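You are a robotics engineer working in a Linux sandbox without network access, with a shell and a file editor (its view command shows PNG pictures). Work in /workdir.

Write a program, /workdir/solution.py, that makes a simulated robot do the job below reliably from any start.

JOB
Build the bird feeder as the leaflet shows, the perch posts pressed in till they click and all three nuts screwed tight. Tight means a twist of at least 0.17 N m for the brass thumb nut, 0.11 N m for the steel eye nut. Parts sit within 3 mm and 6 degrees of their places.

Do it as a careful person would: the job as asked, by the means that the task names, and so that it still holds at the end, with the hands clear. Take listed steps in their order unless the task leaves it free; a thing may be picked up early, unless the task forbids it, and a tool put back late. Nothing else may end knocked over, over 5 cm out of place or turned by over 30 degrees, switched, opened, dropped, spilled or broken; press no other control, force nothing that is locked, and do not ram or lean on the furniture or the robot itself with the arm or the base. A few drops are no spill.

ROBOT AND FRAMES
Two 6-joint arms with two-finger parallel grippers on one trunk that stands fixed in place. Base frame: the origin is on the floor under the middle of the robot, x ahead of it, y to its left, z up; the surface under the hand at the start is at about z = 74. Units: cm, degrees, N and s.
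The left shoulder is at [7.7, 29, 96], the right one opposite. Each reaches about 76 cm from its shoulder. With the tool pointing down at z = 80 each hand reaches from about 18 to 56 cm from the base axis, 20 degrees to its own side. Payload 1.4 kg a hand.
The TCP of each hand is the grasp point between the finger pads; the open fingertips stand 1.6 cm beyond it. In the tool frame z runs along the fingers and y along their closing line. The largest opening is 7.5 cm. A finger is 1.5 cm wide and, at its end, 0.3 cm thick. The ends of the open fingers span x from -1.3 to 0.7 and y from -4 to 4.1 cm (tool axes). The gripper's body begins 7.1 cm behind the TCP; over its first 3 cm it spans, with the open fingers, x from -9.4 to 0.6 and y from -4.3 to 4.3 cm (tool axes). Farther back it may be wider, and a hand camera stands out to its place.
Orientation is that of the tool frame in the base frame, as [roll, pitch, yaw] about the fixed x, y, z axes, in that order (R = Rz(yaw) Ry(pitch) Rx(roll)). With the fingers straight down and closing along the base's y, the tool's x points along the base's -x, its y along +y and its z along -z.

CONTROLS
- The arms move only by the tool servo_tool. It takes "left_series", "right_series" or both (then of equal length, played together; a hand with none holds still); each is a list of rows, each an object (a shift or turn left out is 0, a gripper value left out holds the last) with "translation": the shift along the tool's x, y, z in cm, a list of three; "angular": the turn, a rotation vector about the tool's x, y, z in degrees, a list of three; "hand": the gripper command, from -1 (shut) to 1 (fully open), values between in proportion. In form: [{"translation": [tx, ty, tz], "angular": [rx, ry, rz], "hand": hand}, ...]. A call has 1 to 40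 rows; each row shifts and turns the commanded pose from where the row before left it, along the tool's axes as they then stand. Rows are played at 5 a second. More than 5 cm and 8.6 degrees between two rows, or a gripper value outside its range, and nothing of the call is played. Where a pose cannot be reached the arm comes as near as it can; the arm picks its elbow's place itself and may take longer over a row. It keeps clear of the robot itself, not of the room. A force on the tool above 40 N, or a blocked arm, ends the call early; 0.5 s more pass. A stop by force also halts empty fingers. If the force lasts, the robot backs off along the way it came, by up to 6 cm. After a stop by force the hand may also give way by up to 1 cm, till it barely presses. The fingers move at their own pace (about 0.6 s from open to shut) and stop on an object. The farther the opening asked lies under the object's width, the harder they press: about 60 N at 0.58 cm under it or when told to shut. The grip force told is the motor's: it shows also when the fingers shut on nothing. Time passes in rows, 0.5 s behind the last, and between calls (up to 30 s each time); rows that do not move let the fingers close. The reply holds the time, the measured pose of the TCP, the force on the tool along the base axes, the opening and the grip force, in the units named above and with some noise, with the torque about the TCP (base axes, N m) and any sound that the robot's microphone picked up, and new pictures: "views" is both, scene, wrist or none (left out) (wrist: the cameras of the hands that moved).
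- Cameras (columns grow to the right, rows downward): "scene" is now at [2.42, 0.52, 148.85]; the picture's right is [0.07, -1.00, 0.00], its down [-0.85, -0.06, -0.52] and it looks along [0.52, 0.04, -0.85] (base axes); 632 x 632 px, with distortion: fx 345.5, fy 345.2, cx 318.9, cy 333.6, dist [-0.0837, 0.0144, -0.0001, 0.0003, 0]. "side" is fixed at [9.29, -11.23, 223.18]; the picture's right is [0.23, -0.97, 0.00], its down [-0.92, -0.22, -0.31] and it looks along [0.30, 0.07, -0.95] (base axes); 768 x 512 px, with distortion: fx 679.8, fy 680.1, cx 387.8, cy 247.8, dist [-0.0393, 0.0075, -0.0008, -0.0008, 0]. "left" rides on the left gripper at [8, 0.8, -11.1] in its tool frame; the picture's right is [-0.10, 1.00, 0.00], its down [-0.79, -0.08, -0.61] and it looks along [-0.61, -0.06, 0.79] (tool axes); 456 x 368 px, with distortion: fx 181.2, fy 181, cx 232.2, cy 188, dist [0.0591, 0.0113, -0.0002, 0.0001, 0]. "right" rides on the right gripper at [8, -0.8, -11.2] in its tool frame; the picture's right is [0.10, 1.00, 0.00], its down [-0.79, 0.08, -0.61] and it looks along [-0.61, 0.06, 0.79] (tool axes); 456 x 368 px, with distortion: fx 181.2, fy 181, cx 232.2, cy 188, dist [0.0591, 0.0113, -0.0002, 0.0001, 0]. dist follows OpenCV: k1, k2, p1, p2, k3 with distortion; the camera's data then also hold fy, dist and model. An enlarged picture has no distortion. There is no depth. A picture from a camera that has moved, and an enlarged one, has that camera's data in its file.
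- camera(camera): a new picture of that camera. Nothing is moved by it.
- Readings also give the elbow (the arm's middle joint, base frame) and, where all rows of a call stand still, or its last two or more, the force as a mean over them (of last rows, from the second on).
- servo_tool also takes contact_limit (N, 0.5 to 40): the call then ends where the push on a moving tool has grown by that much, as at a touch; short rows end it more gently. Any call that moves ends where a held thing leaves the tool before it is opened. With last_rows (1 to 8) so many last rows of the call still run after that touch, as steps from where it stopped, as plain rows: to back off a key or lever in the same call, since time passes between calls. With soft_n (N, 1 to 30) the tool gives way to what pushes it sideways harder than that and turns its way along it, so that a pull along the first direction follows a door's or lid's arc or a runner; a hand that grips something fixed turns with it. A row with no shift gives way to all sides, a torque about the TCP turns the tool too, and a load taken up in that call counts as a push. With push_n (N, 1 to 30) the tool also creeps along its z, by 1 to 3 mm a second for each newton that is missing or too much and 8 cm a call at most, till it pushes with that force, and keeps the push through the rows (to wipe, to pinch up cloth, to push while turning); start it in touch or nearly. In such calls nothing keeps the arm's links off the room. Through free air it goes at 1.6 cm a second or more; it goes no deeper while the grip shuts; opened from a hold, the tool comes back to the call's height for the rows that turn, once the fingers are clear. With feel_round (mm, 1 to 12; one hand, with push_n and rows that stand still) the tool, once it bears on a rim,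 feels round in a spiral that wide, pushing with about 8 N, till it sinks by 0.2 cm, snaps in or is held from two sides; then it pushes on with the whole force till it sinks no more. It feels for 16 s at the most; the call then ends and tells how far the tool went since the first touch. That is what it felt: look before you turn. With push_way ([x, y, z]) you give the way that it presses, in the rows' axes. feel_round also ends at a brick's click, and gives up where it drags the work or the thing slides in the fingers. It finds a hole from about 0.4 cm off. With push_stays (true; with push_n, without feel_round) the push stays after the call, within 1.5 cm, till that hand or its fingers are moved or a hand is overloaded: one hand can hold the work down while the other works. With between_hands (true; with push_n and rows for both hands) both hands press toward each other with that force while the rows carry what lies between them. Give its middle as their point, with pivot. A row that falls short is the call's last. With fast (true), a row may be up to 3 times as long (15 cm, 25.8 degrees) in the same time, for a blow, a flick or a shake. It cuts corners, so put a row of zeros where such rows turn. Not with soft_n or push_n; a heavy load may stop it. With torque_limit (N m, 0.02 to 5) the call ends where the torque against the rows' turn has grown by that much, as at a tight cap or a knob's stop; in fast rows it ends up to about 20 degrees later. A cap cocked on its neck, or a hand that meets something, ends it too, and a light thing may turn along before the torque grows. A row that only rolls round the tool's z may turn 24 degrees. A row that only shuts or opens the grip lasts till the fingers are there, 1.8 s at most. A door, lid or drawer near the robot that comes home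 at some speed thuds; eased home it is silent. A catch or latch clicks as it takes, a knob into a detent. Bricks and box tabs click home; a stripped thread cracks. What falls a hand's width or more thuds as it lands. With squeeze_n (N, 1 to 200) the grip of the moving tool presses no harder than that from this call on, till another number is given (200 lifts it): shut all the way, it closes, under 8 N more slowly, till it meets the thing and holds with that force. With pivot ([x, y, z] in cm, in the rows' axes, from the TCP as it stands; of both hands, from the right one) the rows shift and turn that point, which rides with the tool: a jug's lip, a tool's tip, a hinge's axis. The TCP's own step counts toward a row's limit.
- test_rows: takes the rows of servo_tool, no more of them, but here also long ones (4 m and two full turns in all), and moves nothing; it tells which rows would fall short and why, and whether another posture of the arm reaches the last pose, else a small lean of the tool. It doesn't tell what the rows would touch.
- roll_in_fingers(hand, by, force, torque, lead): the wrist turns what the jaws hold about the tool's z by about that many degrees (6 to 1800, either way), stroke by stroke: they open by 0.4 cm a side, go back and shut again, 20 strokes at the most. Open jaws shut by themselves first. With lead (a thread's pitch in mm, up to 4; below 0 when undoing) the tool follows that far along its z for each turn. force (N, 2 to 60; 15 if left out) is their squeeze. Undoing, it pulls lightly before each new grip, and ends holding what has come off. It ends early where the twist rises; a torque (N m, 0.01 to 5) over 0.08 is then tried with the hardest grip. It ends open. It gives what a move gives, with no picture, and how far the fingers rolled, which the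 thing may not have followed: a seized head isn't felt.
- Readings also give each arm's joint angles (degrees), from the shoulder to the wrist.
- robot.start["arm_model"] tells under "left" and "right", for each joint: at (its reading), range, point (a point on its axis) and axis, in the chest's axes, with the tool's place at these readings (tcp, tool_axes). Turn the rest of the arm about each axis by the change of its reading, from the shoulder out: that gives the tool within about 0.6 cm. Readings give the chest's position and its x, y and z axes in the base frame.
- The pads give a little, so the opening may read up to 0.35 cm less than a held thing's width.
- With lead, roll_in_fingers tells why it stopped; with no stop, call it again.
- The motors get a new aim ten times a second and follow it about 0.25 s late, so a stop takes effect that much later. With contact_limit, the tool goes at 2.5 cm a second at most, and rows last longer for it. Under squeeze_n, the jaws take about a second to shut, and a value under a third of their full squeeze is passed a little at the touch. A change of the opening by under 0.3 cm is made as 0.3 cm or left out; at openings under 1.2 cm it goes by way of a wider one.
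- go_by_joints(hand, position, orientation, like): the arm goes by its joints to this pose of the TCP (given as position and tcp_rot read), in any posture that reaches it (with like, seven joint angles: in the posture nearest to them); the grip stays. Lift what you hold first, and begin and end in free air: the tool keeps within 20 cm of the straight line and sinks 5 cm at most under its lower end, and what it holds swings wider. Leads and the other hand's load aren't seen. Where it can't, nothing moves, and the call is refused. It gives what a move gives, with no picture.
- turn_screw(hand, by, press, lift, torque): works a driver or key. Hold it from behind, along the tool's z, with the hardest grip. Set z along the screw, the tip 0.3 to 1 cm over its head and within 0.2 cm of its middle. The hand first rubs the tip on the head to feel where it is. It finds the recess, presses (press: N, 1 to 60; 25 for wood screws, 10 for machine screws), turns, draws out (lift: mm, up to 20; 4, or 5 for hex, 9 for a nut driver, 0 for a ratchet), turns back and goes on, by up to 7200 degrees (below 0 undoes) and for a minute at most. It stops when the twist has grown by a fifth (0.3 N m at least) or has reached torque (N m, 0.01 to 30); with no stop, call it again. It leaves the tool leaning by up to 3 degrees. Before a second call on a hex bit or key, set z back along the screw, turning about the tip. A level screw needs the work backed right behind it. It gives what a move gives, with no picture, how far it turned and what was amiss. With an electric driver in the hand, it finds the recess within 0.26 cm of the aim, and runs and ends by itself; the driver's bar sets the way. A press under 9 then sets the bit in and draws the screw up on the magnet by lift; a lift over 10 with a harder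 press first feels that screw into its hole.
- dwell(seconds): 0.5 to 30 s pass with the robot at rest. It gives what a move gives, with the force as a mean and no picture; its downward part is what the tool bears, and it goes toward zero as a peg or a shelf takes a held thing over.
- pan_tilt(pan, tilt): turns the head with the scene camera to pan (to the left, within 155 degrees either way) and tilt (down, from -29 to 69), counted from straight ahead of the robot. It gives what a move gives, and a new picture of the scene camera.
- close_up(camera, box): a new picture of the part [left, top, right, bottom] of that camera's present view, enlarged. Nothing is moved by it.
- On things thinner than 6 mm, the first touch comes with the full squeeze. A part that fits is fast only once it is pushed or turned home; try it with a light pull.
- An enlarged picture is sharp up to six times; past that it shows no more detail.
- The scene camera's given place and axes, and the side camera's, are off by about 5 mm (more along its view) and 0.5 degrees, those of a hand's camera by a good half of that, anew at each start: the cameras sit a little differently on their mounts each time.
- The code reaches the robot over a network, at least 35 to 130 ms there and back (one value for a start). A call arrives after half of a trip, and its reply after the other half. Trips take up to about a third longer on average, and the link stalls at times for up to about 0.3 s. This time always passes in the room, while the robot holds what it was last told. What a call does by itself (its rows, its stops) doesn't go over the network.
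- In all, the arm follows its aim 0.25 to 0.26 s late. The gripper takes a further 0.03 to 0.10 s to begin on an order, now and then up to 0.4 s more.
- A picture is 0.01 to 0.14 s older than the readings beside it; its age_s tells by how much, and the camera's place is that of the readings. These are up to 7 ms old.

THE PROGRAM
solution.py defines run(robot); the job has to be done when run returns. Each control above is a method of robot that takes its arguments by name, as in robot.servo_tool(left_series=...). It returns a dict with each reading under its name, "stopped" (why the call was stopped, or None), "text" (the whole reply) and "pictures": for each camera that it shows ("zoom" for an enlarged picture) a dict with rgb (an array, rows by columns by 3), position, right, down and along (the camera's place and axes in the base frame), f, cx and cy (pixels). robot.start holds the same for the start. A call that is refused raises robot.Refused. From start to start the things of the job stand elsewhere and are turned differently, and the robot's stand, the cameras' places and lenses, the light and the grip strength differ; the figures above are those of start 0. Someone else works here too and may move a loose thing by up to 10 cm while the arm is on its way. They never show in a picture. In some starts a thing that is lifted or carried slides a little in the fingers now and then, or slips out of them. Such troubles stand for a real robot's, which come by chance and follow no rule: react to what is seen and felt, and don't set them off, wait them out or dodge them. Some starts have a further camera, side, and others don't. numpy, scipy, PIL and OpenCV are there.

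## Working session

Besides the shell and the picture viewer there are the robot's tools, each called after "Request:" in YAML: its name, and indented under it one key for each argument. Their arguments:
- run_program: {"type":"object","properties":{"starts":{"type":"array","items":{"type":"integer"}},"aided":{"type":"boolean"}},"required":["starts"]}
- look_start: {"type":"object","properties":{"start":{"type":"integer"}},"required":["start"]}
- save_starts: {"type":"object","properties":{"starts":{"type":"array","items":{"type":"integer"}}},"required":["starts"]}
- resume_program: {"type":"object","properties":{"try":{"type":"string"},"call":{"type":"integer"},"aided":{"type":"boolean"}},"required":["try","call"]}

Start 0 reads:
t: 0.0
left_position: [30.69, 13.16, 96.02]
left_tcp_rot: [-179.7, 0.0, 179.8]
left_force: [0.1, 0.0, 0.4]
left_ft_torque: [-0.01, 0.03, 0.0]
left_width: 7.5
left_finger_force: 0.0
left_joint angles: [30.0, 13.9, 0.0, 93.4, 72.5, 89.8, 29.8]
left_elbow: [13.19, 25.79, 121.59]
right_position: [30.44, -13.74, 96.01]
right_tcp_rot: [179.8, 0.0, -179.9]
right_force: [-0.8, 0.2, -0.5]
right_ft_torque: [-0.03, 0.0, 0.02]
right_width: 7.5
right_finger_force: 0.0
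right_joint angles: [29.3, 12.9, 0.0, 94.7, 72.3, 89.8, 29.3]
right_elbow: [12.9, -26.11, 121.7]
chest position: [0.0, -0.0, 96.01]
chest axes: [[1.0, 0.0, 0.0], [0.0, 1.0, 0.0], [0.0, 0.0, 1.0]]
head pan, tilt: [4.2, 58.3]
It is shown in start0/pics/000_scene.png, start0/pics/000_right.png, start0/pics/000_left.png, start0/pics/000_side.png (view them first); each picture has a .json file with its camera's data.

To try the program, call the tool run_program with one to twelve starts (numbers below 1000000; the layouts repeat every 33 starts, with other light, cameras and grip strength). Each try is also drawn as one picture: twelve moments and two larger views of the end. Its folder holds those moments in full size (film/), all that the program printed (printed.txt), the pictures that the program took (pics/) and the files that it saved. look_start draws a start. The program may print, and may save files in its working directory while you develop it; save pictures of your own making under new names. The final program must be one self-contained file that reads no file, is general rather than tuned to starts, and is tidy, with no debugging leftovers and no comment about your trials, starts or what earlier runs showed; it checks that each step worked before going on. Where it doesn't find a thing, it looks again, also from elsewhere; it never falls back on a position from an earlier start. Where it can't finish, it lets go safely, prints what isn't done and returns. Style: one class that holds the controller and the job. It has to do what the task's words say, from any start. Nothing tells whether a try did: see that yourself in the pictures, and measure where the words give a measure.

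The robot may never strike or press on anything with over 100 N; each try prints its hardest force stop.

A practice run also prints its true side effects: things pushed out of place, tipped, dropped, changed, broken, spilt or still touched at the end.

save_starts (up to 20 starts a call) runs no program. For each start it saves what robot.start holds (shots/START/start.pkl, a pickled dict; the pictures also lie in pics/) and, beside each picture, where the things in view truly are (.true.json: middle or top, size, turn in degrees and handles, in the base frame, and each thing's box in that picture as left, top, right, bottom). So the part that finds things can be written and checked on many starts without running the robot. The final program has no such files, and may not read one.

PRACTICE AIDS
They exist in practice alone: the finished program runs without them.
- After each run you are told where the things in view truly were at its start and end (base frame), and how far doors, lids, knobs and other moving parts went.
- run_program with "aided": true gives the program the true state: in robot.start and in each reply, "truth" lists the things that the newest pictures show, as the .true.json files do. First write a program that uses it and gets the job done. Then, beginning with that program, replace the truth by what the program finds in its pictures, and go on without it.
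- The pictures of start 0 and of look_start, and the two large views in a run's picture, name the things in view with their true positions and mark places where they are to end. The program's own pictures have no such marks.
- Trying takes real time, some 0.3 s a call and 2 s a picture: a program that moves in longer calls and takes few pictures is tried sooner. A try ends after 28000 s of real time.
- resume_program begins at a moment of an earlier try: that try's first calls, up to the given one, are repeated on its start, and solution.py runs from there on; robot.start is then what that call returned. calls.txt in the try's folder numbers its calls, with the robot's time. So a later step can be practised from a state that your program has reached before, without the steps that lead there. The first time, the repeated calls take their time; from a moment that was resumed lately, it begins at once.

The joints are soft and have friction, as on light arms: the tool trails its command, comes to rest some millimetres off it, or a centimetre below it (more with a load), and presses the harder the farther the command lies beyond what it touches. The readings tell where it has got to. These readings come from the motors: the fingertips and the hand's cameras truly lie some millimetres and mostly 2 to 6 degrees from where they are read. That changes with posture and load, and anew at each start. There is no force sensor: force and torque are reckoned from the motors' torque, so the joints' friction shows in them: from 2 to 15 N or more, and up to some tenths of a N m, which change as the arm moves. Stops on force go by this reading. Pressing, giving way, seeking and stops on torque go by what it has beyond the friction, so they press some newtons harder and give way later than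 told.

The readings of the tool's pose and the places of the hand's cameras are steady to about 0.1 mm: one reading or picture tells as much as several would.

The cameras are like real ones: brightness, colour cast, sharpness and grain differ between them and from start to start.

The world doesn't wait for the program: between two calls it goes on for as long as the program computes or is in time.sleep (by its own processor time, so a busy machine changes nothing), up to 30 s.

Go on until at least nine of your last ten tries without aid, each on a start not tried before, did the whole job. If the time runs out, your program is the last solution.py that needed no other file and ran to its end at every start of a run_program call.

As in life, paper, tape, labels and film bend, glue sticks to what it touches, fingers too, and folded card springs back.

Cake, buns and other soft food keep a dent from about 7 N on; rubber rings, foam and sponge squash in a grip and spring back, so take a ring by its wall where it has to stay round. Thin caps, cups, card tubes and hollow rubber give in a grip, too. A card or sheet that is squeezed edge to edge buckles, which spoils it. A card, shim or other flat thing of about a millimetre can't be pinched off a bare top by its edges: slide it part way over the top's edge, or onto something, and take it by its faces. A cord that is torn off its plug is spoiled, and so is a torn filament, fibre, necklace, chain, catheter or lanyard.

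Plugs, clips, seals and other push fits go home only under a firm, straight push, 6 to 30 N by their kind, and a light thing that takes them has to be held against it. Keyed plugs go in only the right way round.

```bash
cd /workdir; ls -laR . | head -100; cat start0/pics/*.json; nproc; free -g; python3 -c "import cv2,scipy,numpy,sys;print(cv2.__version__,scipy.__version__,numpy.__version__,sys.version)"; pip list 2>/dev/null
```

```text
.:
total 16
drwxr-xr-x  4 agent agent 4096 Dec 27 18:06 .
drwxr-xr-x 22 root  root  4096 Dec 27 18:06 ..
drwxr-xr-x  2 agent agent 4096 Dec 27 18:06 pics
drwxr-xr-x  3 agent agent 4096 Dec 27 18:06 start0

./pics:
total 8
drwxr-xr-x 2 agent agent 4096 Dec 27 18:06 .
drwxr-xr-x 4 agent agent 4096 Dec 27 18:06 ..

./start0:
total 12
drwxr-xr-x 3 agent agent 4096 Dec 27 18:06 .
drwxr-xr-x 4 agent agent 4096 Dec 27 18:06 ..
drwxr-xr-x 2 agent agent 4096 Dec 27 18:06 pics

./start0/pics:
total 1604
drwxr-xr-x 2 agent agent   4096 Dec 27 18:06 .
drwxr-xr-x 3 agent agent   4096 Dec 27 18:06 ..
-rw-r--r-- 1 agent agent    276 Jan  1  1970 000_left.json
-rw-r--r-- 1 agent agent 226744 Jan  1  1970 000_left.png
-rw-r--r-- 1 agent agent    272 Jan  1  1970 000_right.json
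-rw-r--r-- 1 agent agent 265596 Jan  1  1970 000_right.png
-rw-r--r-- 1 agent agent    273 Jan  1  1970 000_scene.json
-rw-r--r-- 1 agent agent 555554 Jan  1  1970 000_scene.png
-rw-r--r-- 1 agent agent    276 Jan  1  1970 000_side.json
-rw-r--r-- 1 agent agent 561679 Jan  1  1970 000_side.png
{"position": [22.65, 14.09, 107.16], "right": [0.1014, 0.9948, -0.0059], "down": [0.7869, -0.0766, 0.6123], "along": [0.6087, -0.0667, -0.7907], "f": 181.2, "cx": 232.2, "cy": 188.0, "fy": 181.0, "dist": [0.0591, 0.0113, -0.0002, 0.0001, 0], "model": "radial", "age_s": 0.113}{"position": [22.49, -14.55, 107.1], "right": [-0.0986, 0.9951, 0.0035], "down": [0.7877, 0.0759, 0.6113], "along": [0.6081, 0.063, -0.7914], "f": 181.2, "cx": 232.2, "cy": 188.0, "fy": 181.0, "dist": [0.0591, 0.0113, -0.0002, 0.0001, 0], "model": "radial", "age_s": 0.12}{"position": [2.42, 0.52, 148.85], "right": [0.0733, -0.9973, 0.0], "down": [-0.8489, -0.0624, -0.5248], "along": [0.5234, 0.0385, -0.8512], "f": 345.5, "cx": 318.9, "cy": 333.6, "fy": 345.2, "dist": [-0.0837, 0.0144, -0.0001, 0.0003, 0], "model": "radial", "age_s": 0.137}{"position": [9.29, -11.23, 223.18], "right": [0.2323, -0.9726, 0.0], "down": [-0.9243, -0.2208, -0.3115], "along": [0.3029, 0.0724, -0.9503], "f": 679.8, "cx": 387.8, "cy": 247.8, "fy": 680.1, "dist": [-0.0393, 0.0075, -0.0008, -0.0008, 0], "model": "radial", "age_s": 0.111}2
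               total        used        free      shared  buff/cache   available
Mem:               3           0           3           0           0           3
Swap:              0           0           0
4.12.0 1.16.1 2.3.5 3.13.15 (main, Aug  5 2026, 12:25:43) [GCC 15.3.0]
```

View /workdir/start0/pics/000_scene.png

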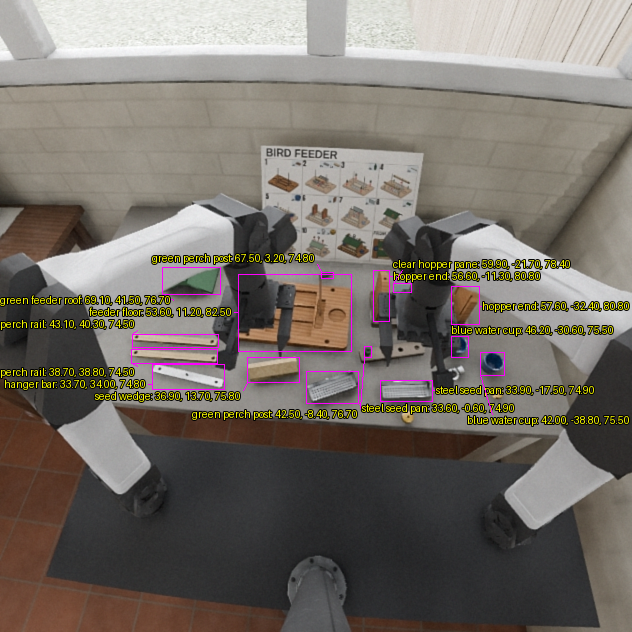

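View /workdir/start0/pics/000_right.png

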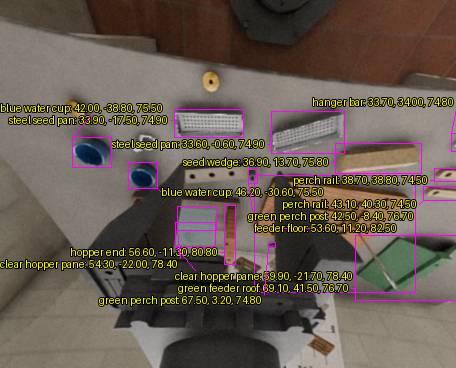

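View /workdir/start0/pics/000_left.png

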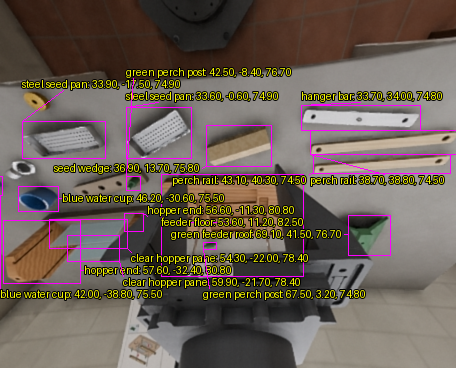

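View /workdir/start0/pics/000_side.png

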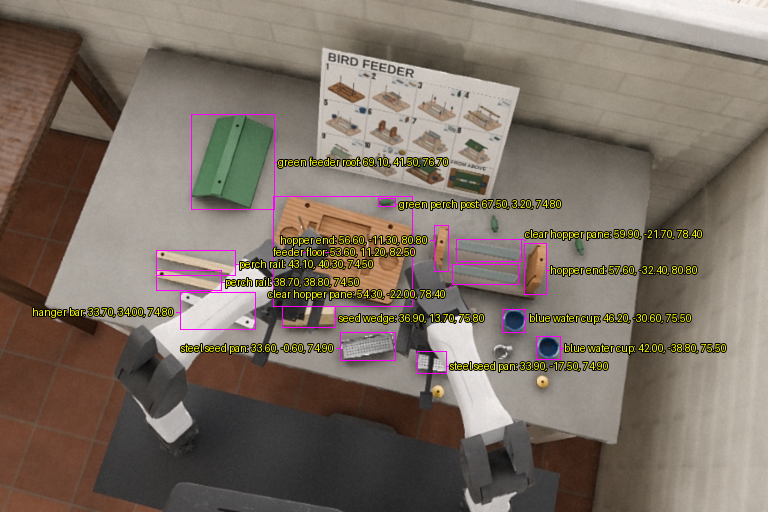

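```bash
cd /workdir; cat > solution.py <<'E'
import numpy as np, pickle
from PIL import Image
def run(robot):
    s = robot.start
    for k,v in s.items():
        if k not in('pictures',): print(k, v)
    print([a for a in dir(robot) if not a.startswith('_')])
    # arms outwards
    r=robot.servo_tool(left_series=[{"translation":[0,-4,0]}]*5, right_series=[{"translation":[0,4,0]}]*5)
    print(r['text'])
    r=robot.pan_tilt(pan=0,tilt=40)
    print(r['text'])
    r=robot.close_up(camera='scene',box=[230,230,430,430])
    print(r['text'])
E
```

```text
(no output)
```

Request:
save_starts:
  starts: [0,1,2,3,4,5,6,7,8,9,10,11,12,13,14,15,16,17,18,19]

```text
shots/0: start.pkl, pics/000_scene.true.json, pics/000_right.true.json, pics/000_left.true.json, pics/000_side.true.json
shots/1: start.pkl, pics/000_scene.true.json, pics/000_right.true.json, pics/000_left.true.json, pics/000_side.true.json
shots/2: start.pkl, pics/000_scene.true.json, pics/000_right.true.json, pics/000_left.true.json, pics/000_side.true.json
shots/3: start.pkl, pics/000_scene.true.json, pics/000_right.true.json, pics/000_left.true.json, pics/000_side.true.json
shots/4: start.pkl, pics/000_scene.true.json, pics/000_right.true.json, pics/000_left.true.json, pics/000_side.true.json
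shots/5: start.pkl, pics/000_scene.true.json, pics/000_right.true.json, pics/000_left.true.json, pics/000_side.true.json
shots/6: start.pkl, pics/000_scene.true.json, pics/000_right.true.json, pics/000_left.true.json, pics/000_side.true.json
shots/7: start.pkl, pics/000_scene.true.json, pics/000_right.true.json, pics/000_left.true.json, pics/000_side.true.json
shots/8: start.pkl, pics/000_scene.true.json, pics/000_right.true.json, pics/000_left.true.json, pics/000_side.true.json
shots/9: start.pkl, pics/000_scene.true.json, pics/000_right.true.json, pics/000_left.true.json, pics/000_side.true.json
shots/10: start.pkl, pics/000_scene.true.json, pics/000_right.true.json, pics/000_left.true.json, pics/000_side.true.json
shots/11: start.pkl, pics/000_scene.true.json, pics/000_right.true.json, pics/000_left.true.json, pics/000_side.true.json
shots/12: start.pkl, pics/000_scene.true.json, pics/000_right.true.json, pics/000_left.true.json, pics/000_side.true.json
shots/13: start.pkl, pics/000_scene.true.json, pics/000_right.true.json, pics/000_left.true.json, pics/000_side.true.json
shots/14: start.pkl, pics/000_scene.true.json, pics/000_right.true.json, pics/000_left.true.json, pics/000_side.true.json
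shots/15: start.pkl, pics/000_scene.true.json, pics/000_right.true.json, pics/000_left.true.json, pics/000_side.true.json
shots/16: start.pkl, pics/000_scene.true.json, pics/000_right.true.json, pics/000_left.true.json, pics/000_side.true.json
shots/17: start.pkl, pics/000_scene.true.json, pics/000_right.true.json, pics/000_left.true.json, pics/000_side.true.json
shots/18: start.pkl, pics/000_scene.true.json, pics/000_right.true.json, pics/000_left.true.json, pics/000_side.true.json
shots/19: start.pkl, pics/000_scene.true.json, pics/000_right.true.json, pics/000_left.true.json, pics/000_side.true.json
```

Request:
run_program:
  starts: [0]
  aided: true

```text
start 0: the program ran to its end; ended at 2 s after 3 calls; force stops 0; side effects: none; picture: runs/002_start0/film.png
truly, at the start (base frame, cm): feeder floor middle [53.6, 11.2, 82.5], turned 88.0 degrees; seed wedge middle [36.9, 13.7, 75.8], turned -75.0 degrees; steel seed pan middle [33.6, -0.6, 74.9], turned -66.0 degrees; blue water cup middle [46.2, -30.6, 75.5], turned 170.0 degrees; perch rail middle [38.7, 38.8, 74.5], turned -90.0 degrees; hopper end middle [56.6, -11.3, 80.8], turned -87.0 degrees; clear hopper pane middle [54.3, -22.0, 78.4], turned -87.0 degrees; steel seed pan middle [33.9, -17.5, 74.9], turned -84.0 degrees; blue water cup middle [42.0, -38.8, 75.5], turned -26.0 degrees; perch rail middle [43.1, 40.3, 74.5], turned -90.0 degrees; hopper end middle [57.6, -32.4, 80.8], turned 93.0 degrees; clear hopper pane middle [59.9, -21.7, 78.4], turned -87.0 degrees; green feeder roof middle [69.1, 41.5, 76.7], turned -179.0 degrees; hanger bar middle [33.7, 34.0, 74.8], turned -99.0 degrees; green perch post middle [42.5, -8.4, 76.7], turned -77.0 degrees; green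 perch post middle [67.5, 3.2, 74.8], turned -71.0 degrees
truly, at the end (base frame, cm): feeder floor middle [53.6, 11.2, 82.5], turned 88.0 degrees; seed wedge middle [36.9, 13.7, 75.8], turned -75.0 degrees; steel seed pan middle [33.6, -0.6, 74.9], turned -66.0 degrees; blue water cup middle [46.2, -30.6, 75.5], turned 170.0 degrees; perch rail middle [38.7, 38.8, 74.5], turned -90.0 degrees; hopper end middle [56.6, -11.3, 80.8], turned -87.0 degrees; clear hopper pane middle [54.3, -22.0, 78.4], turned -87.0 degrees; steel seed pan middle [33.9, -17.5, 74.9], turned -84.0 degrees; blue water cup middle [42.0, -38.8, 75.5], turned -26.0 degrees; perch rail middle [43.1, 40.3, 74.5], turned -90.0 degrees; hopper end middle [57.6, -32.4, 80.8], turned 93.0 degrees; clear hopper pane middle [59.9, -21.7, 78.4], turned -87.0 degrees; green feeder roof middle [69.1, 41.5, 76.7], turned -179.0 degrees; hanger bar middle [33.7, 34.0, 74.8], turned -99.0 degrees; green perch post middle [42.5, -8.4, 76.7], turned -77.0 degrees; green perch post middle [67.5, 3.2, 74.8], turned -71.0 degrees
 0.0, 94.72, 72.26, 89.81, 29.26], 'range': [[-148.0, 173.0], [-88.0, 118.0], [0.0, 0.0], [2.0, 175.0], [-88.0, 88.0], [2.0, 178.0], [-118.0, 118.0]], 'point': [[6.0, -30.0, -4.09], [7.74, -29.02, 0.0], [7.74, -29.02, 0.0], [12.89, -26.13, 25.73], [34.83, -13.8, 24.03], [38.28, -11.86, 16.63], [34.84, -13.78, 13.1]], 'axis': [[0.0, 0.0, 1.0], [-0.49, 0.8717, 0.0], [0.0, 0.0, 0.0], [-0.49, 0.8717, 0.0], [-0.49, 0.8717, 0.0], [-0.8717, -0.49, -0.0018], [-0.0001, 0.0038, -1.0]], 'slides': [False, False, False, False, False, False, False], 'tcp': [30.44, -13.73, 0.0], 'tool_axes': [[-1.0, -0.0014, 0.0001], [-0.0014, 1.0, 0.0038], [-0.0001, 0.0038, -1.0]]}}
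['Refused', 'start']
t: 1.0
left_position: [30.64, 8.0, 96.11]
left_tcp_rot: [-179.5, 0.1, 179.6]
left_force: [-1.7, 2.9, -0.4]
left_ft_torque: [0.01, 0.0, 0.0]
left_width: 7.5
left_finger_force: 0.1
left_joint angles: [37.1, 20.1, 0.0, 85.1, 74.4, 89.7, 36.7]
left_elbow: [14.81, 23.3, 120.79]
left hand out of reach, approached as far as the arm can: row 2 (row 2: the arm would meet the other arm; short by 2.9 cm and 0.0 degrees)
right_position: [30.28, -7.58, 96.1]
right_tcp_rot: [179.5, 0.1, -179.8]
right_force: [-2.6, -1.9, -0.4]
right_ft_torque: [0.03, -0.01, -0.01]
right_width: 7.5
right_finger_force: 0.1
right_joint angles: [37.9, 20.1, 0.0, 85.2, 74.4, 89.7, 37.7]
right_elbow: [14.7, -23.2, 120.79]
right hand out of reach, approached as far as the arm can: row 2 (row 2: the arm would meet the other arm; short by 2.0 cm and 0.0 degrees)
left joints allow a turn about the tool's z of: [0.0, -80.0]
right joints allow a turn about the tool's z of: [80.0, 0.0]
chest position: [0.0, -0.0, 96.01]
chest axes: [[1.0, 0.0, 0.0], [0.0, 1.0, 0.0], [0.0, 0.0, 1.0]]
head pan, tilt: [4.2, 58.3]
t: 2.3
left_position: [30.66, 7.98, 96.11]
left_tcp_rot: [-179.5, 0.1, 179.6]
left_force: [-1.8, 0.0, -0.1]
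left_ft_torque: [-0.01, -0.01, 0.0]
left_width: 7.5
left_finger_force: 0.1
left_joint angles: [37.1, 20.1, 0.0, 85.1, 74.4, 89.7, 36.7]
left_elbow: [14.81, 23.3, 120.79]
right_position: [30.25, -7.53, 96.11]
right_tcp_rot: [179.5, 0.1, -179.8]
right_force: [-0.7, -0.3, -1.0]
right_ft_torque: [-0.01, -0.03, -0.01]
right_width: 7.5
right_finger_force: 0.0
right_joint angles: [38.0, 20.0, 0.0, 85.2, 74.4, 89.7, 37.8]
right_elbow: [14.7, -23.2, 120.79]
chest position: [0.0, -0.0, 96.01]
chest axes: [[1.0, 0.0, 0.0], [0.0, 1.0, 0.0], [0.0, 0.0, 1.0]]
head pan, tilt: [-0.1, 40.0]
3.11 times; it has an f, cx and cy of its own
```

```bash
cd /workdir; ls -R runs | head -50; cat runs/002_start0/printed.txt | cut -c1-3000 | head -30; cat runs/002_start0/calls.txt; cat shots/0/pics/000_side.true.json; cat runs/002_start0/pics/*zoom*.json
```

```text
runs:
002_start0

runs/002_start0:
calls.txt
film
film.png
pics
printed.txt
solution.py

runs/002_start0/film:
00_0s.png
01_0s.png
02_0s.png
03_2s.png
04_2s.png
05_2s.png
06_2s.png
07_2s.png
08_2s.png
09_2s.png
10_2s.png
11_2s.png

runs/002_start0/pics:
000_left.json
000_left.png
000_right.json
000_right.png
000_scene.json
000_scene.png
000_side.json
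000_side.png
002_scene.json
002_scene.png
003_zoom.json
003_zoom.png
stopped None
text t: 0.0
left_position: [30.69, 13.16, 96.02]
left_tcp_rot: [-179.7, 0.0, 179.8]
left_force: [0.1, 0.0, 0.4]
left_ft_torque: [-0.01, 0.03, 0.0]
left_width: 7.5
left_finger_force: 0.0
left_joint angles: [30.0, 13.9, 0.0, 93.4, 72.5, 89.8, 29.8]
left_elbow: [13.19, 25.79, 121.59]
right_position: [30.44, -13.74, 96.01]
right_tcp_rot: [179.8, 0.0, -179.9]
right_force: [-0.8, 0.2, -0.5]
right_ft_torque: [-0.03, 0.0, 0.02]
right_width: 7.5
right_finger_force: 0.0
right_joint angles: [29.3, 12.9, 0.0, 94.7, 72.3, 89.8, 29.3]
right_elbow: [12.9, -26.11, 121.7]
chest position: [0.0, -0.0, 96.01]
chest axes: [[1.0, 0.0, 0.0], [0.0, 1.0, 0.0], [0.0, 0.0, 1.0]]
head pan, tilt: [4.2, 58.3]
t 0.0
left_position [30.69, 13.16, 96.02]
left_tcp_rot [-179.7, 0.0, 179.8]
left_force [0.1, 0.0, 0.4]
left_ft_torque [-0.01, 0.03, 0.0]
left_width 7.5
left_finger_force 0.0
left_joint angles [30.0, 13.9, 0.0, 93.4, 72.5, 89.8, 29.8]
left_elbow [13.19, 25.79, 121.59]
1 1.0 s servo_tool
2 2.3 s pan_tilt
3 2.4 s close_up
{"time_s": 0.0, "things": [{"name": "feeder floor", "centre": [53.6, 11.2, 82.5], "size": [30.0, 19.0, 16.9], "yaw": 88.0, "tilt": 0, "foot_top_z": [74.0, 90.9], "box": [273, 196, 412, 306]}, {"name": "seed wedge", "centre": [36.9, 13.7, 75.8], "size": [11.4, 3.9, 3.6], "yaw": -75.0, "tilt": 0, "foot_top_z": [74.0, 77.6], "box": [282, 306, 335, 327]}, {"name": "steel seed pan", "centre": [33.6, -0.6, 74.9], "size": [11.4, 4.0, 1.8], "yaw": -66.0, "tilt": 0, "foot_top_z": [74.0, 75.8], "box": [340, 332, 395, 360]}, {"name": "blue water cup", "centre": [46.2, -30.6, 75.5], "size": [4.8, 4.8, 3.0], "yaw": 170.0, "tilt": 0, "foot_top_z": [74.0, 77.0], "box": [502, 309, 525, 332]}, {"name": "perch rail",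 "centre": [38.7, 38.8, 74.5], "size": [22.6, 1.8, 1.0], "yaw": -90.0, "tilt": 0, "foot_top_z": [74.0, 75.0], "box": [156, 270, 221, 290]}, {"name": "hopper end", "centre": [56.6, -11.3, 80.8], "size": [1.8, 9.0, 12.5], "yaw": -87.0, "tilt": 0, "foot_top_z": [74.6, 87.1], "box": [434, 225, 448, 271]}, {"name": "clear hopper pane", "centre": [54.3, -22.0, 78.4], "size": [13.8, 0.3, 7.6], "yaw": -87.0, "tilt": 0, "foot_top_z": [74.6, 82.2], "box": [452, 264, 518, 284]}, {"name": "steel seed pan", "centre": [33.9, -17.5, 74.9], "size": [11.4, 4.0, 1.8], "yaw": -84.0, "tilt": 0, "foot_top_z": [74.0, 75.8], "box": [417, 351, 446, 373]}, {"name": "blue water cup", "centre": [42.0, -38.8, 75.5], "size": [4.8, 4.8, 3.0], "yaw": -26.0, "tilt": 0, "foot_top_z": [74.0, 77.0], "box": [536, 336, 560, 359]}, {"name": "perch rail", "centre": [43.1, 40.3, 74.5], "size": [22.6, 1.8, 1.0], "yaw": -90.0, "tilt": 0, "foot_top_z": [74.0, 75.0], "box": [156, 250, 235, 275]}, {"name": "hopper end", "centre": [57.6, -32.4, 80.8], "size": [1.8, 9.0, 12.5], "yaw": 93.0, "tilt": 0, "foot_top_z": [74.6, 87.1], "box": [524, 243, 546, 294]}, {"name": "clear hopper pane", "centre": [59.9, -21.7, 78.4], "size": [13.8, 0.3, 7.6], "yaw": -87.0, "tilt": 0, "foot_top_z": [74.6, 82.2], "box": [456, 239, 521, 261]}, {"name": "green feeder roof", "centre": [69.1, 41.5, 76.7], "size": [21.0, 14.4, 5.5], "yaw": -179.0, "tilt": 0, "foot_top_z": [74.0, 79.5], "box": [191, 114, 274, 209]}, {"name": "hanger bar", "centre": [33.7, 34.0, 74.8], "size": [18.0, 2.0, 1.6], "yaw": -99.0, "tilt": 0, "foot_top_z": [74.0, 75.6], "box": [180, 292, 255, 329]}, {"name": "green perch post", "centre": [42.5, -8.4, 76.7], "size": [1.6, 1.6, 4.0], "yaw": -77.0, "tilt": 0, "foot_top_z": [74.6, 78.7]}, {"name": "green perch post", "centre":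 [67.5, 3.2, 74.8], "size": [1.6, 1.6, 4.0], "yaw": -71.0, "tilt": 90, "foot_top_z": [74.0, 75.6], "box": [378, 198, 395, 206]}]}{"position": [4.17, -0.01, 151.4], "right": [-0.0015, -1.0, 0.0], "down": [-0.6429, 0.0009, -0.766], "along": [0.766, -0.0011, -0.6429], "f": 1073.9, "cx": 280.4, "cy": 327.3, "age_s": 0.142}
```

View /workdir/runs/002_start0/film.png

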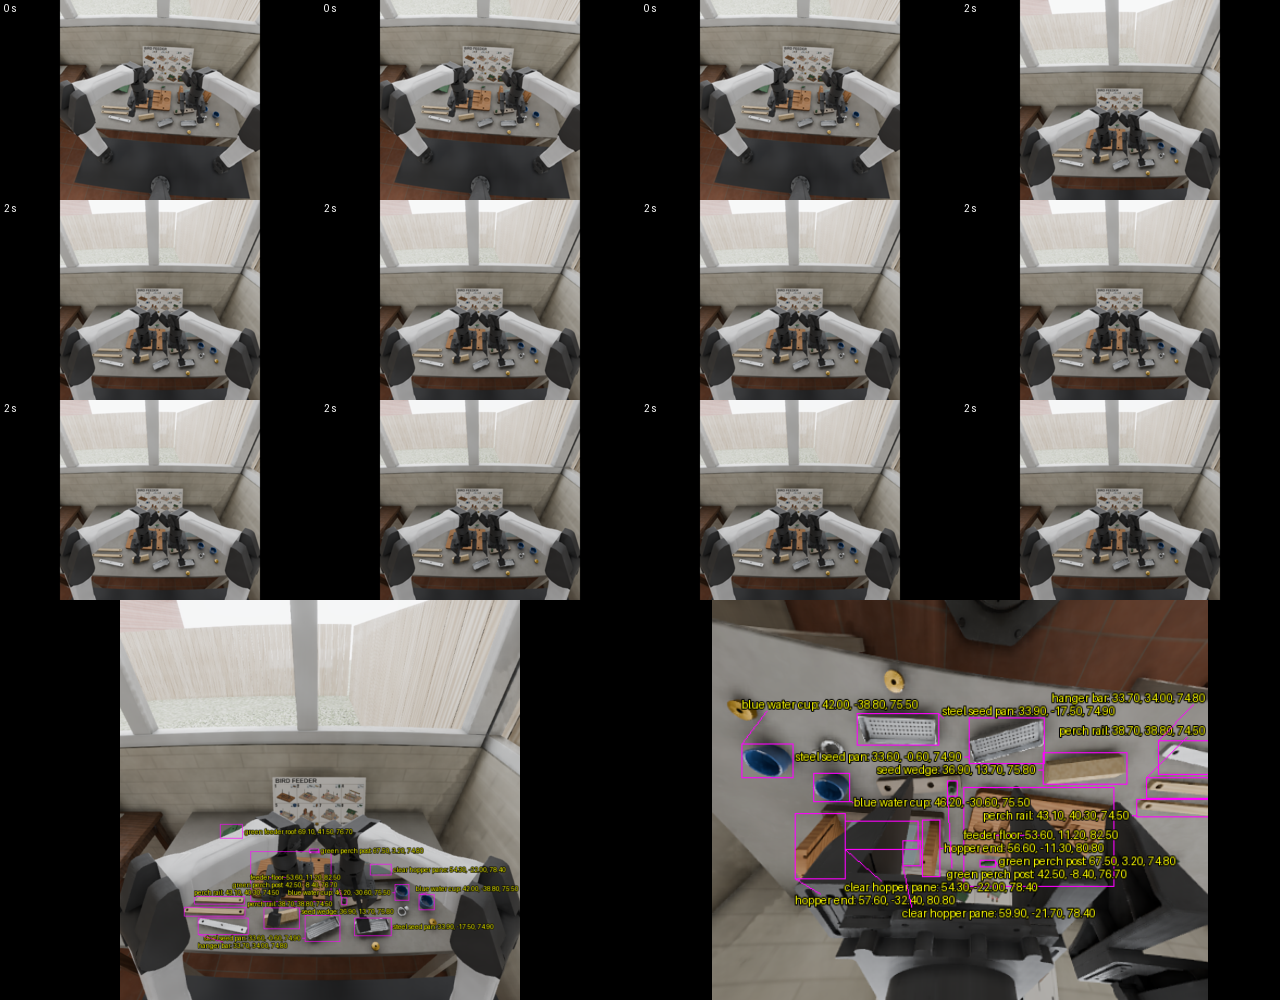

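```bash
cd /workdir; cat runs/002_start0/printed.txt | cut -c1-1500 | sed -n 30,50p; cat > solution.py <<'E'
import numpy as np, pickle
from PIL import Image
def run(robot):
    s = robot.start
    r=robot.servo_tool(left_series=[{"translation":[1.5,4.5,-1]}]*9, right_series=[{"translation":[1.5,-4.5,-1]}]*9)
    print(r['text'])
    r=robot.pan_tilt(pan=0,tilt=45)
    r=robot.close_up(camera='scene',box=[230,200,420,390])
    for y in (215,255,295):
        for x in (245,325):
            r=robot.close_up(camera='scene',box=[x,y,x+90,y+70])
    r=robot.pan_tilt(pan=0,tilt=58)
    for x in (100,200,300,400):
        for y in (240,330):
            r=robot.close_up(camera='scene',box=[x,y,x+120,y+110])
E
```

```text
left_elbow [13.19, 25.79, 121.59]
right_position [30.44, -13.74, 96.01]
right_tcp_rot [179.8, 0.0, -179.9]
right_force [-0.8, 0.2, -0.5]
right_ft_torque [-0.03, 0.0, 0.02]
right_width 7.5
right_finger_force 0.0
right_joint angles [29.3, 12.9, 0.0, 94.7, 72.3, 89.8, 29.3]
right_elbow [12.9, -26.11, 121.7]
chest position [0.0, -0.0, 96.01]
chest axes [[1.0, 0.0, 0.0], [0.0, 1.0, 0.0], [0.0, 0.0, 1.0]]
head pan, tilt [4.2, 58.3]
truth [{'name': 'feeder floor', 'centre': [53.6, 11.2, 82.5], 'size': [30.0, 19.0, 16.9], 'yaw': 88.0, 'tilt': 0, 'foot_top_z': [74.0, 90.9]}, {'name': 'seed wedge', 'centre': [36.9, 13.7, 75.8], 'size': [11.4, 3.9, 3.6], 'yaw': -75.0, 'tilt': 0, 'foot_top_z': [74.0, 77.6]}, {'name': 'steel seed pan', 'centre': [33.6, -0.6, 74.9], 'size': [11.4, 4.0, 1.8], 'yaw': -66.0, 'tilt': 0, 'foot_top_z': [74.0, 75.8]}, {'name': 'blue water cup', 'centre': [46.2, -30.6, 75.5], 'size': [4.8, 4.8, 3.0], 'yaw': 170.0, 'tilt': 0, 'foot_top_z': [74.0, 77.0]}, {'name': 'perch rail', 'centre': [38.7, 38.8, 74.5], 'size': [22.6, 1.8, 1.0], 'yaw': -90.0, 'tilt':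 0, 'foot_top_z': [74.0, 75.0]}, {'name': 'hopper end', 'centre': [56.6, -11.3, 80.8], 'size': [1.8, 9.0, 12.5], 'yaw': -87.0, 'tilt': 0, 'foot_top_z': [74.6, 87.1]}, {'name': 'clear hopper pane', 'centre': [54.3, -22.0, 78.4], 'size': [13.8, 0.3, 7.6], 'yaw': -87.0, 'tilt': 0, 'foot_top_z': [74.6, 82.2]}, {'name': 'steel seed pan', 'centre': [33.9, -17.5, 74.9], 'size': [11.4, 4.0, 1.8], 'yaw': -84.0, 'tilt': 0, 'foot_top_z': [74.0, 75.8]}, {'name': 'blue water cup', 'centre': [42.0, -38.8, 75.5], 'size': [4.8, 4.8, 3.0], 'yaw': -26.0, 'tilt': 0, 'foot_top_z': [74.0, 77.0]}, {'name': 'perch rail', 'centre': [43.1, 40.3, 74.5], 'size': [22.6, 1.8, 1.0], 'yaw': -90.0, 'tilt': 0, 'foot_top_z': [74.0, 75.0]}, {'name': 'hopper end', 'centre': [57.6, -32.4, 80.8], 'size': [1.8, 9.0, 12.5], 'yaw': 93.0, 'tilt': 0, 'foot_top_z': [74.6, 87.1]}, {
arm_model {'left': {'at': [29.99, 13.94, 0.0, 93.39, 72.48, 89.75, 29.8], 'range': [[-148.0, 173.0], [-88.0, 118.0], [0.0, 0.0], [2.0, 175.0], [-88.0, 88.0], [2.0, 178.0], [-118.0, 118.0]], 'point': [[6.0, 30.0, -4.09], [7.73, 29.0, 0.0], [7.73, 29.0, 0.0], [13.24, 25.82, 25.62], [35.04, 13.24, 24.05], [38.49, 11.25, 16.66], [35.07, 13.21, 13.12]], 'axis': [[0.0, 0.0, -1.0], [0.4998, 0.8662, 0.0], [0.0, 0.0, 0.0], [0.4998, 0.8662, 0.0], [0.4998, 0.8662, 0.0], [0.8662, -0.4998, 0.0033], [-0.0007, 0.0054, 1.0]], 'slides': [False, False, False, False, False, False, False], 'tcp': [30.68, 13.15, 0.02], 'tool_axes': [[-1.0, 0.0033, -0.0007], [0.0033, 1.0, -0.0054], [0.0007, -0.0054, -1.0]]}, 'right': {'at': [29.34, 12.92, 0.0, 94.72, 72.26, 89.81, 29.26], 'range': [[-148.0, 173.0], [-88.0, 118.0], [0.0, 0.0], [2.0, 175.0], [-88.0, 88.0], [2.0, 178.0], [-118.0, 118.0]], 'point': [[6.0, -30.0, -4.09], [7.74, -29.02, 0.0], [7.74, -29.02, 0.0],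 [12.89, -26.13, 25.73], [34.83, -13.8, 24.03], [38.28, -11.86, 16.63], [34.84, -13.78, 13.1]], 'axis': [[0.0, 0.0, 1.0], [-0.49, 0.8717, 0.0], [0.0, 0.0, 0.0], [-0.49, 0.8717, 0.0], [-0.49, 0.8717, 0.0], [-0.8717, -0.49, -0.0018], [-0.0001, 0.0038, -1.0]], 'slides': [False, False, False, False, False, False, False], 'tcp': [30.44, -13.73, 0.0], 'tool_axes': [[-1.0, -0.0014, 0.0001], [-0.0014, 1.0, 0.0038], [-0.0001, 0.0038, -1.0]]}}
['Refused', 'start']
t: 1.0
left_position: [30.64, 8.0, 96.11]
left_tcp_rot: [-179.5, 0.1, 179.6]
left_force: [-1.7, 2.9, -0.4]
left_ft_torque: [0.01, 0.0, 0.0]
left_width: 7.5
```

Request:
run_program:
  starts: [0]
  aided: true

```text
start 0: the program ran to its end; ended at 6 s after 18 calls; force stops 0; side effects: none; picture: runs/003_start0/film.png
truly, at the start (base frame, cm): feeder floor middle [53.6, 11.2, 82.5], turned 88.0 degrees; seed wedge middle [36.9, 13.7, 75.8], turned -75.0 degrees; steel seed pan middle [33.6, -0.6, 74.9], turned -66.0 degrees; blue water cup middle [46.2, -30.6, 75.5], turned 170.0 degrees; perch rail middle [38.7, 38.8, 74.5], turned -90.0 degrees; hopper end middle [56.6, -11.3, 80.8], turned -87.0 degrees; clear hopper pane middle [54.3, -22.0, 78.4], turned -87.0 degrees; steel seed pan middle [33.9, -17.5, 74.9], turned -84.0 degrees; blue water cup middle [42.0, -38.8, 75.5], turned -26.0 degrees; perch rail middle [43.1, 40.3, 74.5], turned -90.0 degrees; hopper end middle [57.6, -32.4, 80.8], turned 93.0 degrees; clear hopper pane middle [59.9, -21.7, 78.4], turned -87.0 degrees; green feeder roof middle [69.1, 41.5, 76.7], turned -179.0 degrees; hanger bar middle [33.7, 34.0, 74.8], turned -99.0 degrees; green perch post middle [42.5, -8.4, 76.7], turned -77.0 degrees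; green perch post middle [67.5, 3.2, 74.8], turned -71.0 degrees
truly, at the end (base frame, cm): feeder floor middle [53.6, 11.2, 82.5], turned 88.0 degrees; seed wedge middle [36.9, 13.7, 75.8], turned -75.0 degrees; steel seed pan middle [33.6, -0.6, 74.9], turned -66.0 degrees; blue water cup middle [46.2, -30.6, 75.5], turned 170.0 degrees; perch rail middle [38.7, 38.8, 74.5], turned -90.0 degrees; hopper end middle [56.6, -11.3, 80.8], turned -87.0 degrees; clear hopper pane middle [54.3, -22.0, 78.4], turned -87.0 degrees; steel seed pan middle [33.9, -17.5, 74.9], turned -84.0 degrees; blue water cup middle [42.0, -38.8, 75.5], turned -26.0 degrees; perch rail middle [43.1, 40.3, 74.5], turned -90.0 degrees; hopper end middle [57.6, -32.4, 80.8], turned 93.0 degrees; clear hopper pane middle [59.9, -21.7, 78.4], turned -87.0 degrees; green feeder roof middle [69.1, 41.5, 76.7], turned -179.0 degrees; hanger bar middle [33.7, 34.0, 74.8], turned -99.0 degrees; green perch post middle [42.5, -8.4, 76.7], turned -77.0 degrees; green perch post middle [67.5, 3.2, 74.8], turned -71.0 degrees
t: 2.2
left_position: [19.15, 48.42, 103.41]
left_tcp_rot: [179.9, -0.1, 179.9]
left_force: [-0.4, 0.2, -0.5]
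left_ft_torque: [0.06, 0.0, 0.03]
left_width: 7.5
left_finger_force: 0.1
left_joint angles: [-46.3, -2.8, 0.0, 95.0, 87.8, 90.1, -46.4]
left_elbow: [6.51, 30.5, 122.39]
left hand out of reach, approached as far as the arm can: row 8 (row 8: joint 4 at its end (1 is at the shoulder); short by 1.3 cm and 0.0 degrees)
right_position: [18.44, -48.66, 103.39]
right_tcp_rot: [-179.6, -0.2, -180.0]
right_force: [0.0, -1.7, 1.1]
right_ft_torque: [0.03, 0.02, -0.03]
right_width: 7.5
right_finger_force: 0.1
right_joint angles: [-47.7, -3.6, 0.0, 95.8, 87.7, 90.4, -47.6]
right_elbow: [6.2, -30.3, 122.29]
right hand out of reach, approached as far as the arm can: row 8 (row 8: joint 4 at its end (1 is at the shoulder); short by 1.3 cm and 0.0 degrees)
left joints allow a turn about the tool's z of: [30.0, -140.0]
right joints allow a turn about the tool's z of: [140.0, -30.0]
chest position: [0.0, -0.0, 96.01]
chest axes: [[1.0, 0.0, 0.0], [0.0, 1.0, 0.0], [0.0, 0.0, 1.0]]
head pan, tilt: [4.2, 58.3]
```

```bash
cd /workdir; ls runs/003_start0/pics/*.png
```

```text
runs/003_start0/pics/000_left.png
runs/003_start0/pics/000_right.png
runs/003_start0/pics/000_scene.png
runs/003_start0/pics/000_side.png
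runs/003_start0/pics/002_scene.png
runs/003_start0/pics/003_zoom.png
runs/003_start0/pics/004_zoom.png
runs/003_start0/pics/005_zoom.png
runs/003_start0/pics/006_zoom.png
runs/003_start0/pics/007_zoom.png
runs/003_start0/pics/008_zoom.png
runs/003_start0/pics/009_zoom.png
runs/003_start0/pics/010_scene.png
runs/003_start0/pics/011_zoom.png
runs/003_start0/pics/012_zoom.png
runs/003_start0/pics/013_zoom.png
runs/003_start0/pics/014_zoom.png
runs/003_start0/pics/015_zoom.png
runs/003_start0/pics/016_zoom.png
runs/003_start0/pics/017_zoom.png
runs/003_start0/pics/018_zoom.png
```

View /workdir/runs/003_start0/pics/003_zoom.png

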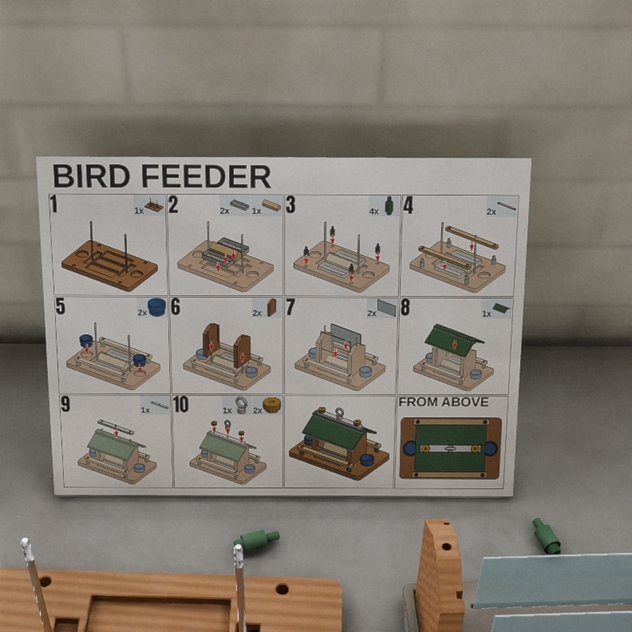

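View /workdir/runs/003_start0/pics/010_scene.png

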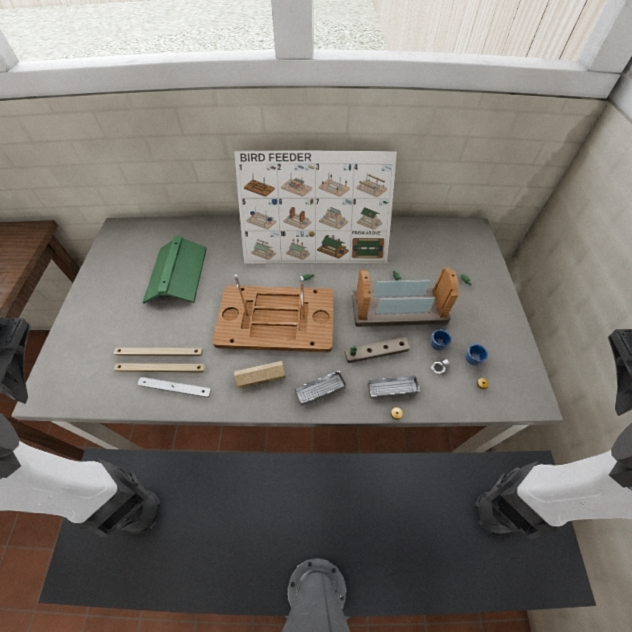

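```bash
cd /workdir; mkdir -p tools tmp; cat > tools/mont.py <<'E'
import sys
from PIL import Image
out=sys.argv[1]; cols=int(sys.argv[2]); fs=sys.argv[3:]
ims=[Image.open(f).convert('RGB') for f in fs]
w=max(i.width for i in ims); h=max(i.height for i in ims)
rows=(len(ims)+cols-1)//cols
M=Image.new('RGB',(w*cols,h*rows))
for k,i in enumerate(ims): M.paste(i,((k%cols)*w,(k//cols)*h))
M.save(out)
print(M.size)
E
P=runs/003_start0/pics; python3 tools/mont.py tmp/a.png 2 $P/00[4-9]_zoom.png; python3 tools/mont.py tmp/b.png 2 $P/011_zoom.png $P/013_zoom.png $P/012_zoom.png $P/014_zoom.png;  python3 tools/mont.py tmp/c.png 2 $P/015_zoom.png $P/017_zoom.png $P/016_zoom.png $P/018_zoom.png
```

```text
(1264, 1896)
(1264, 1264)
(1264, 1264)
```

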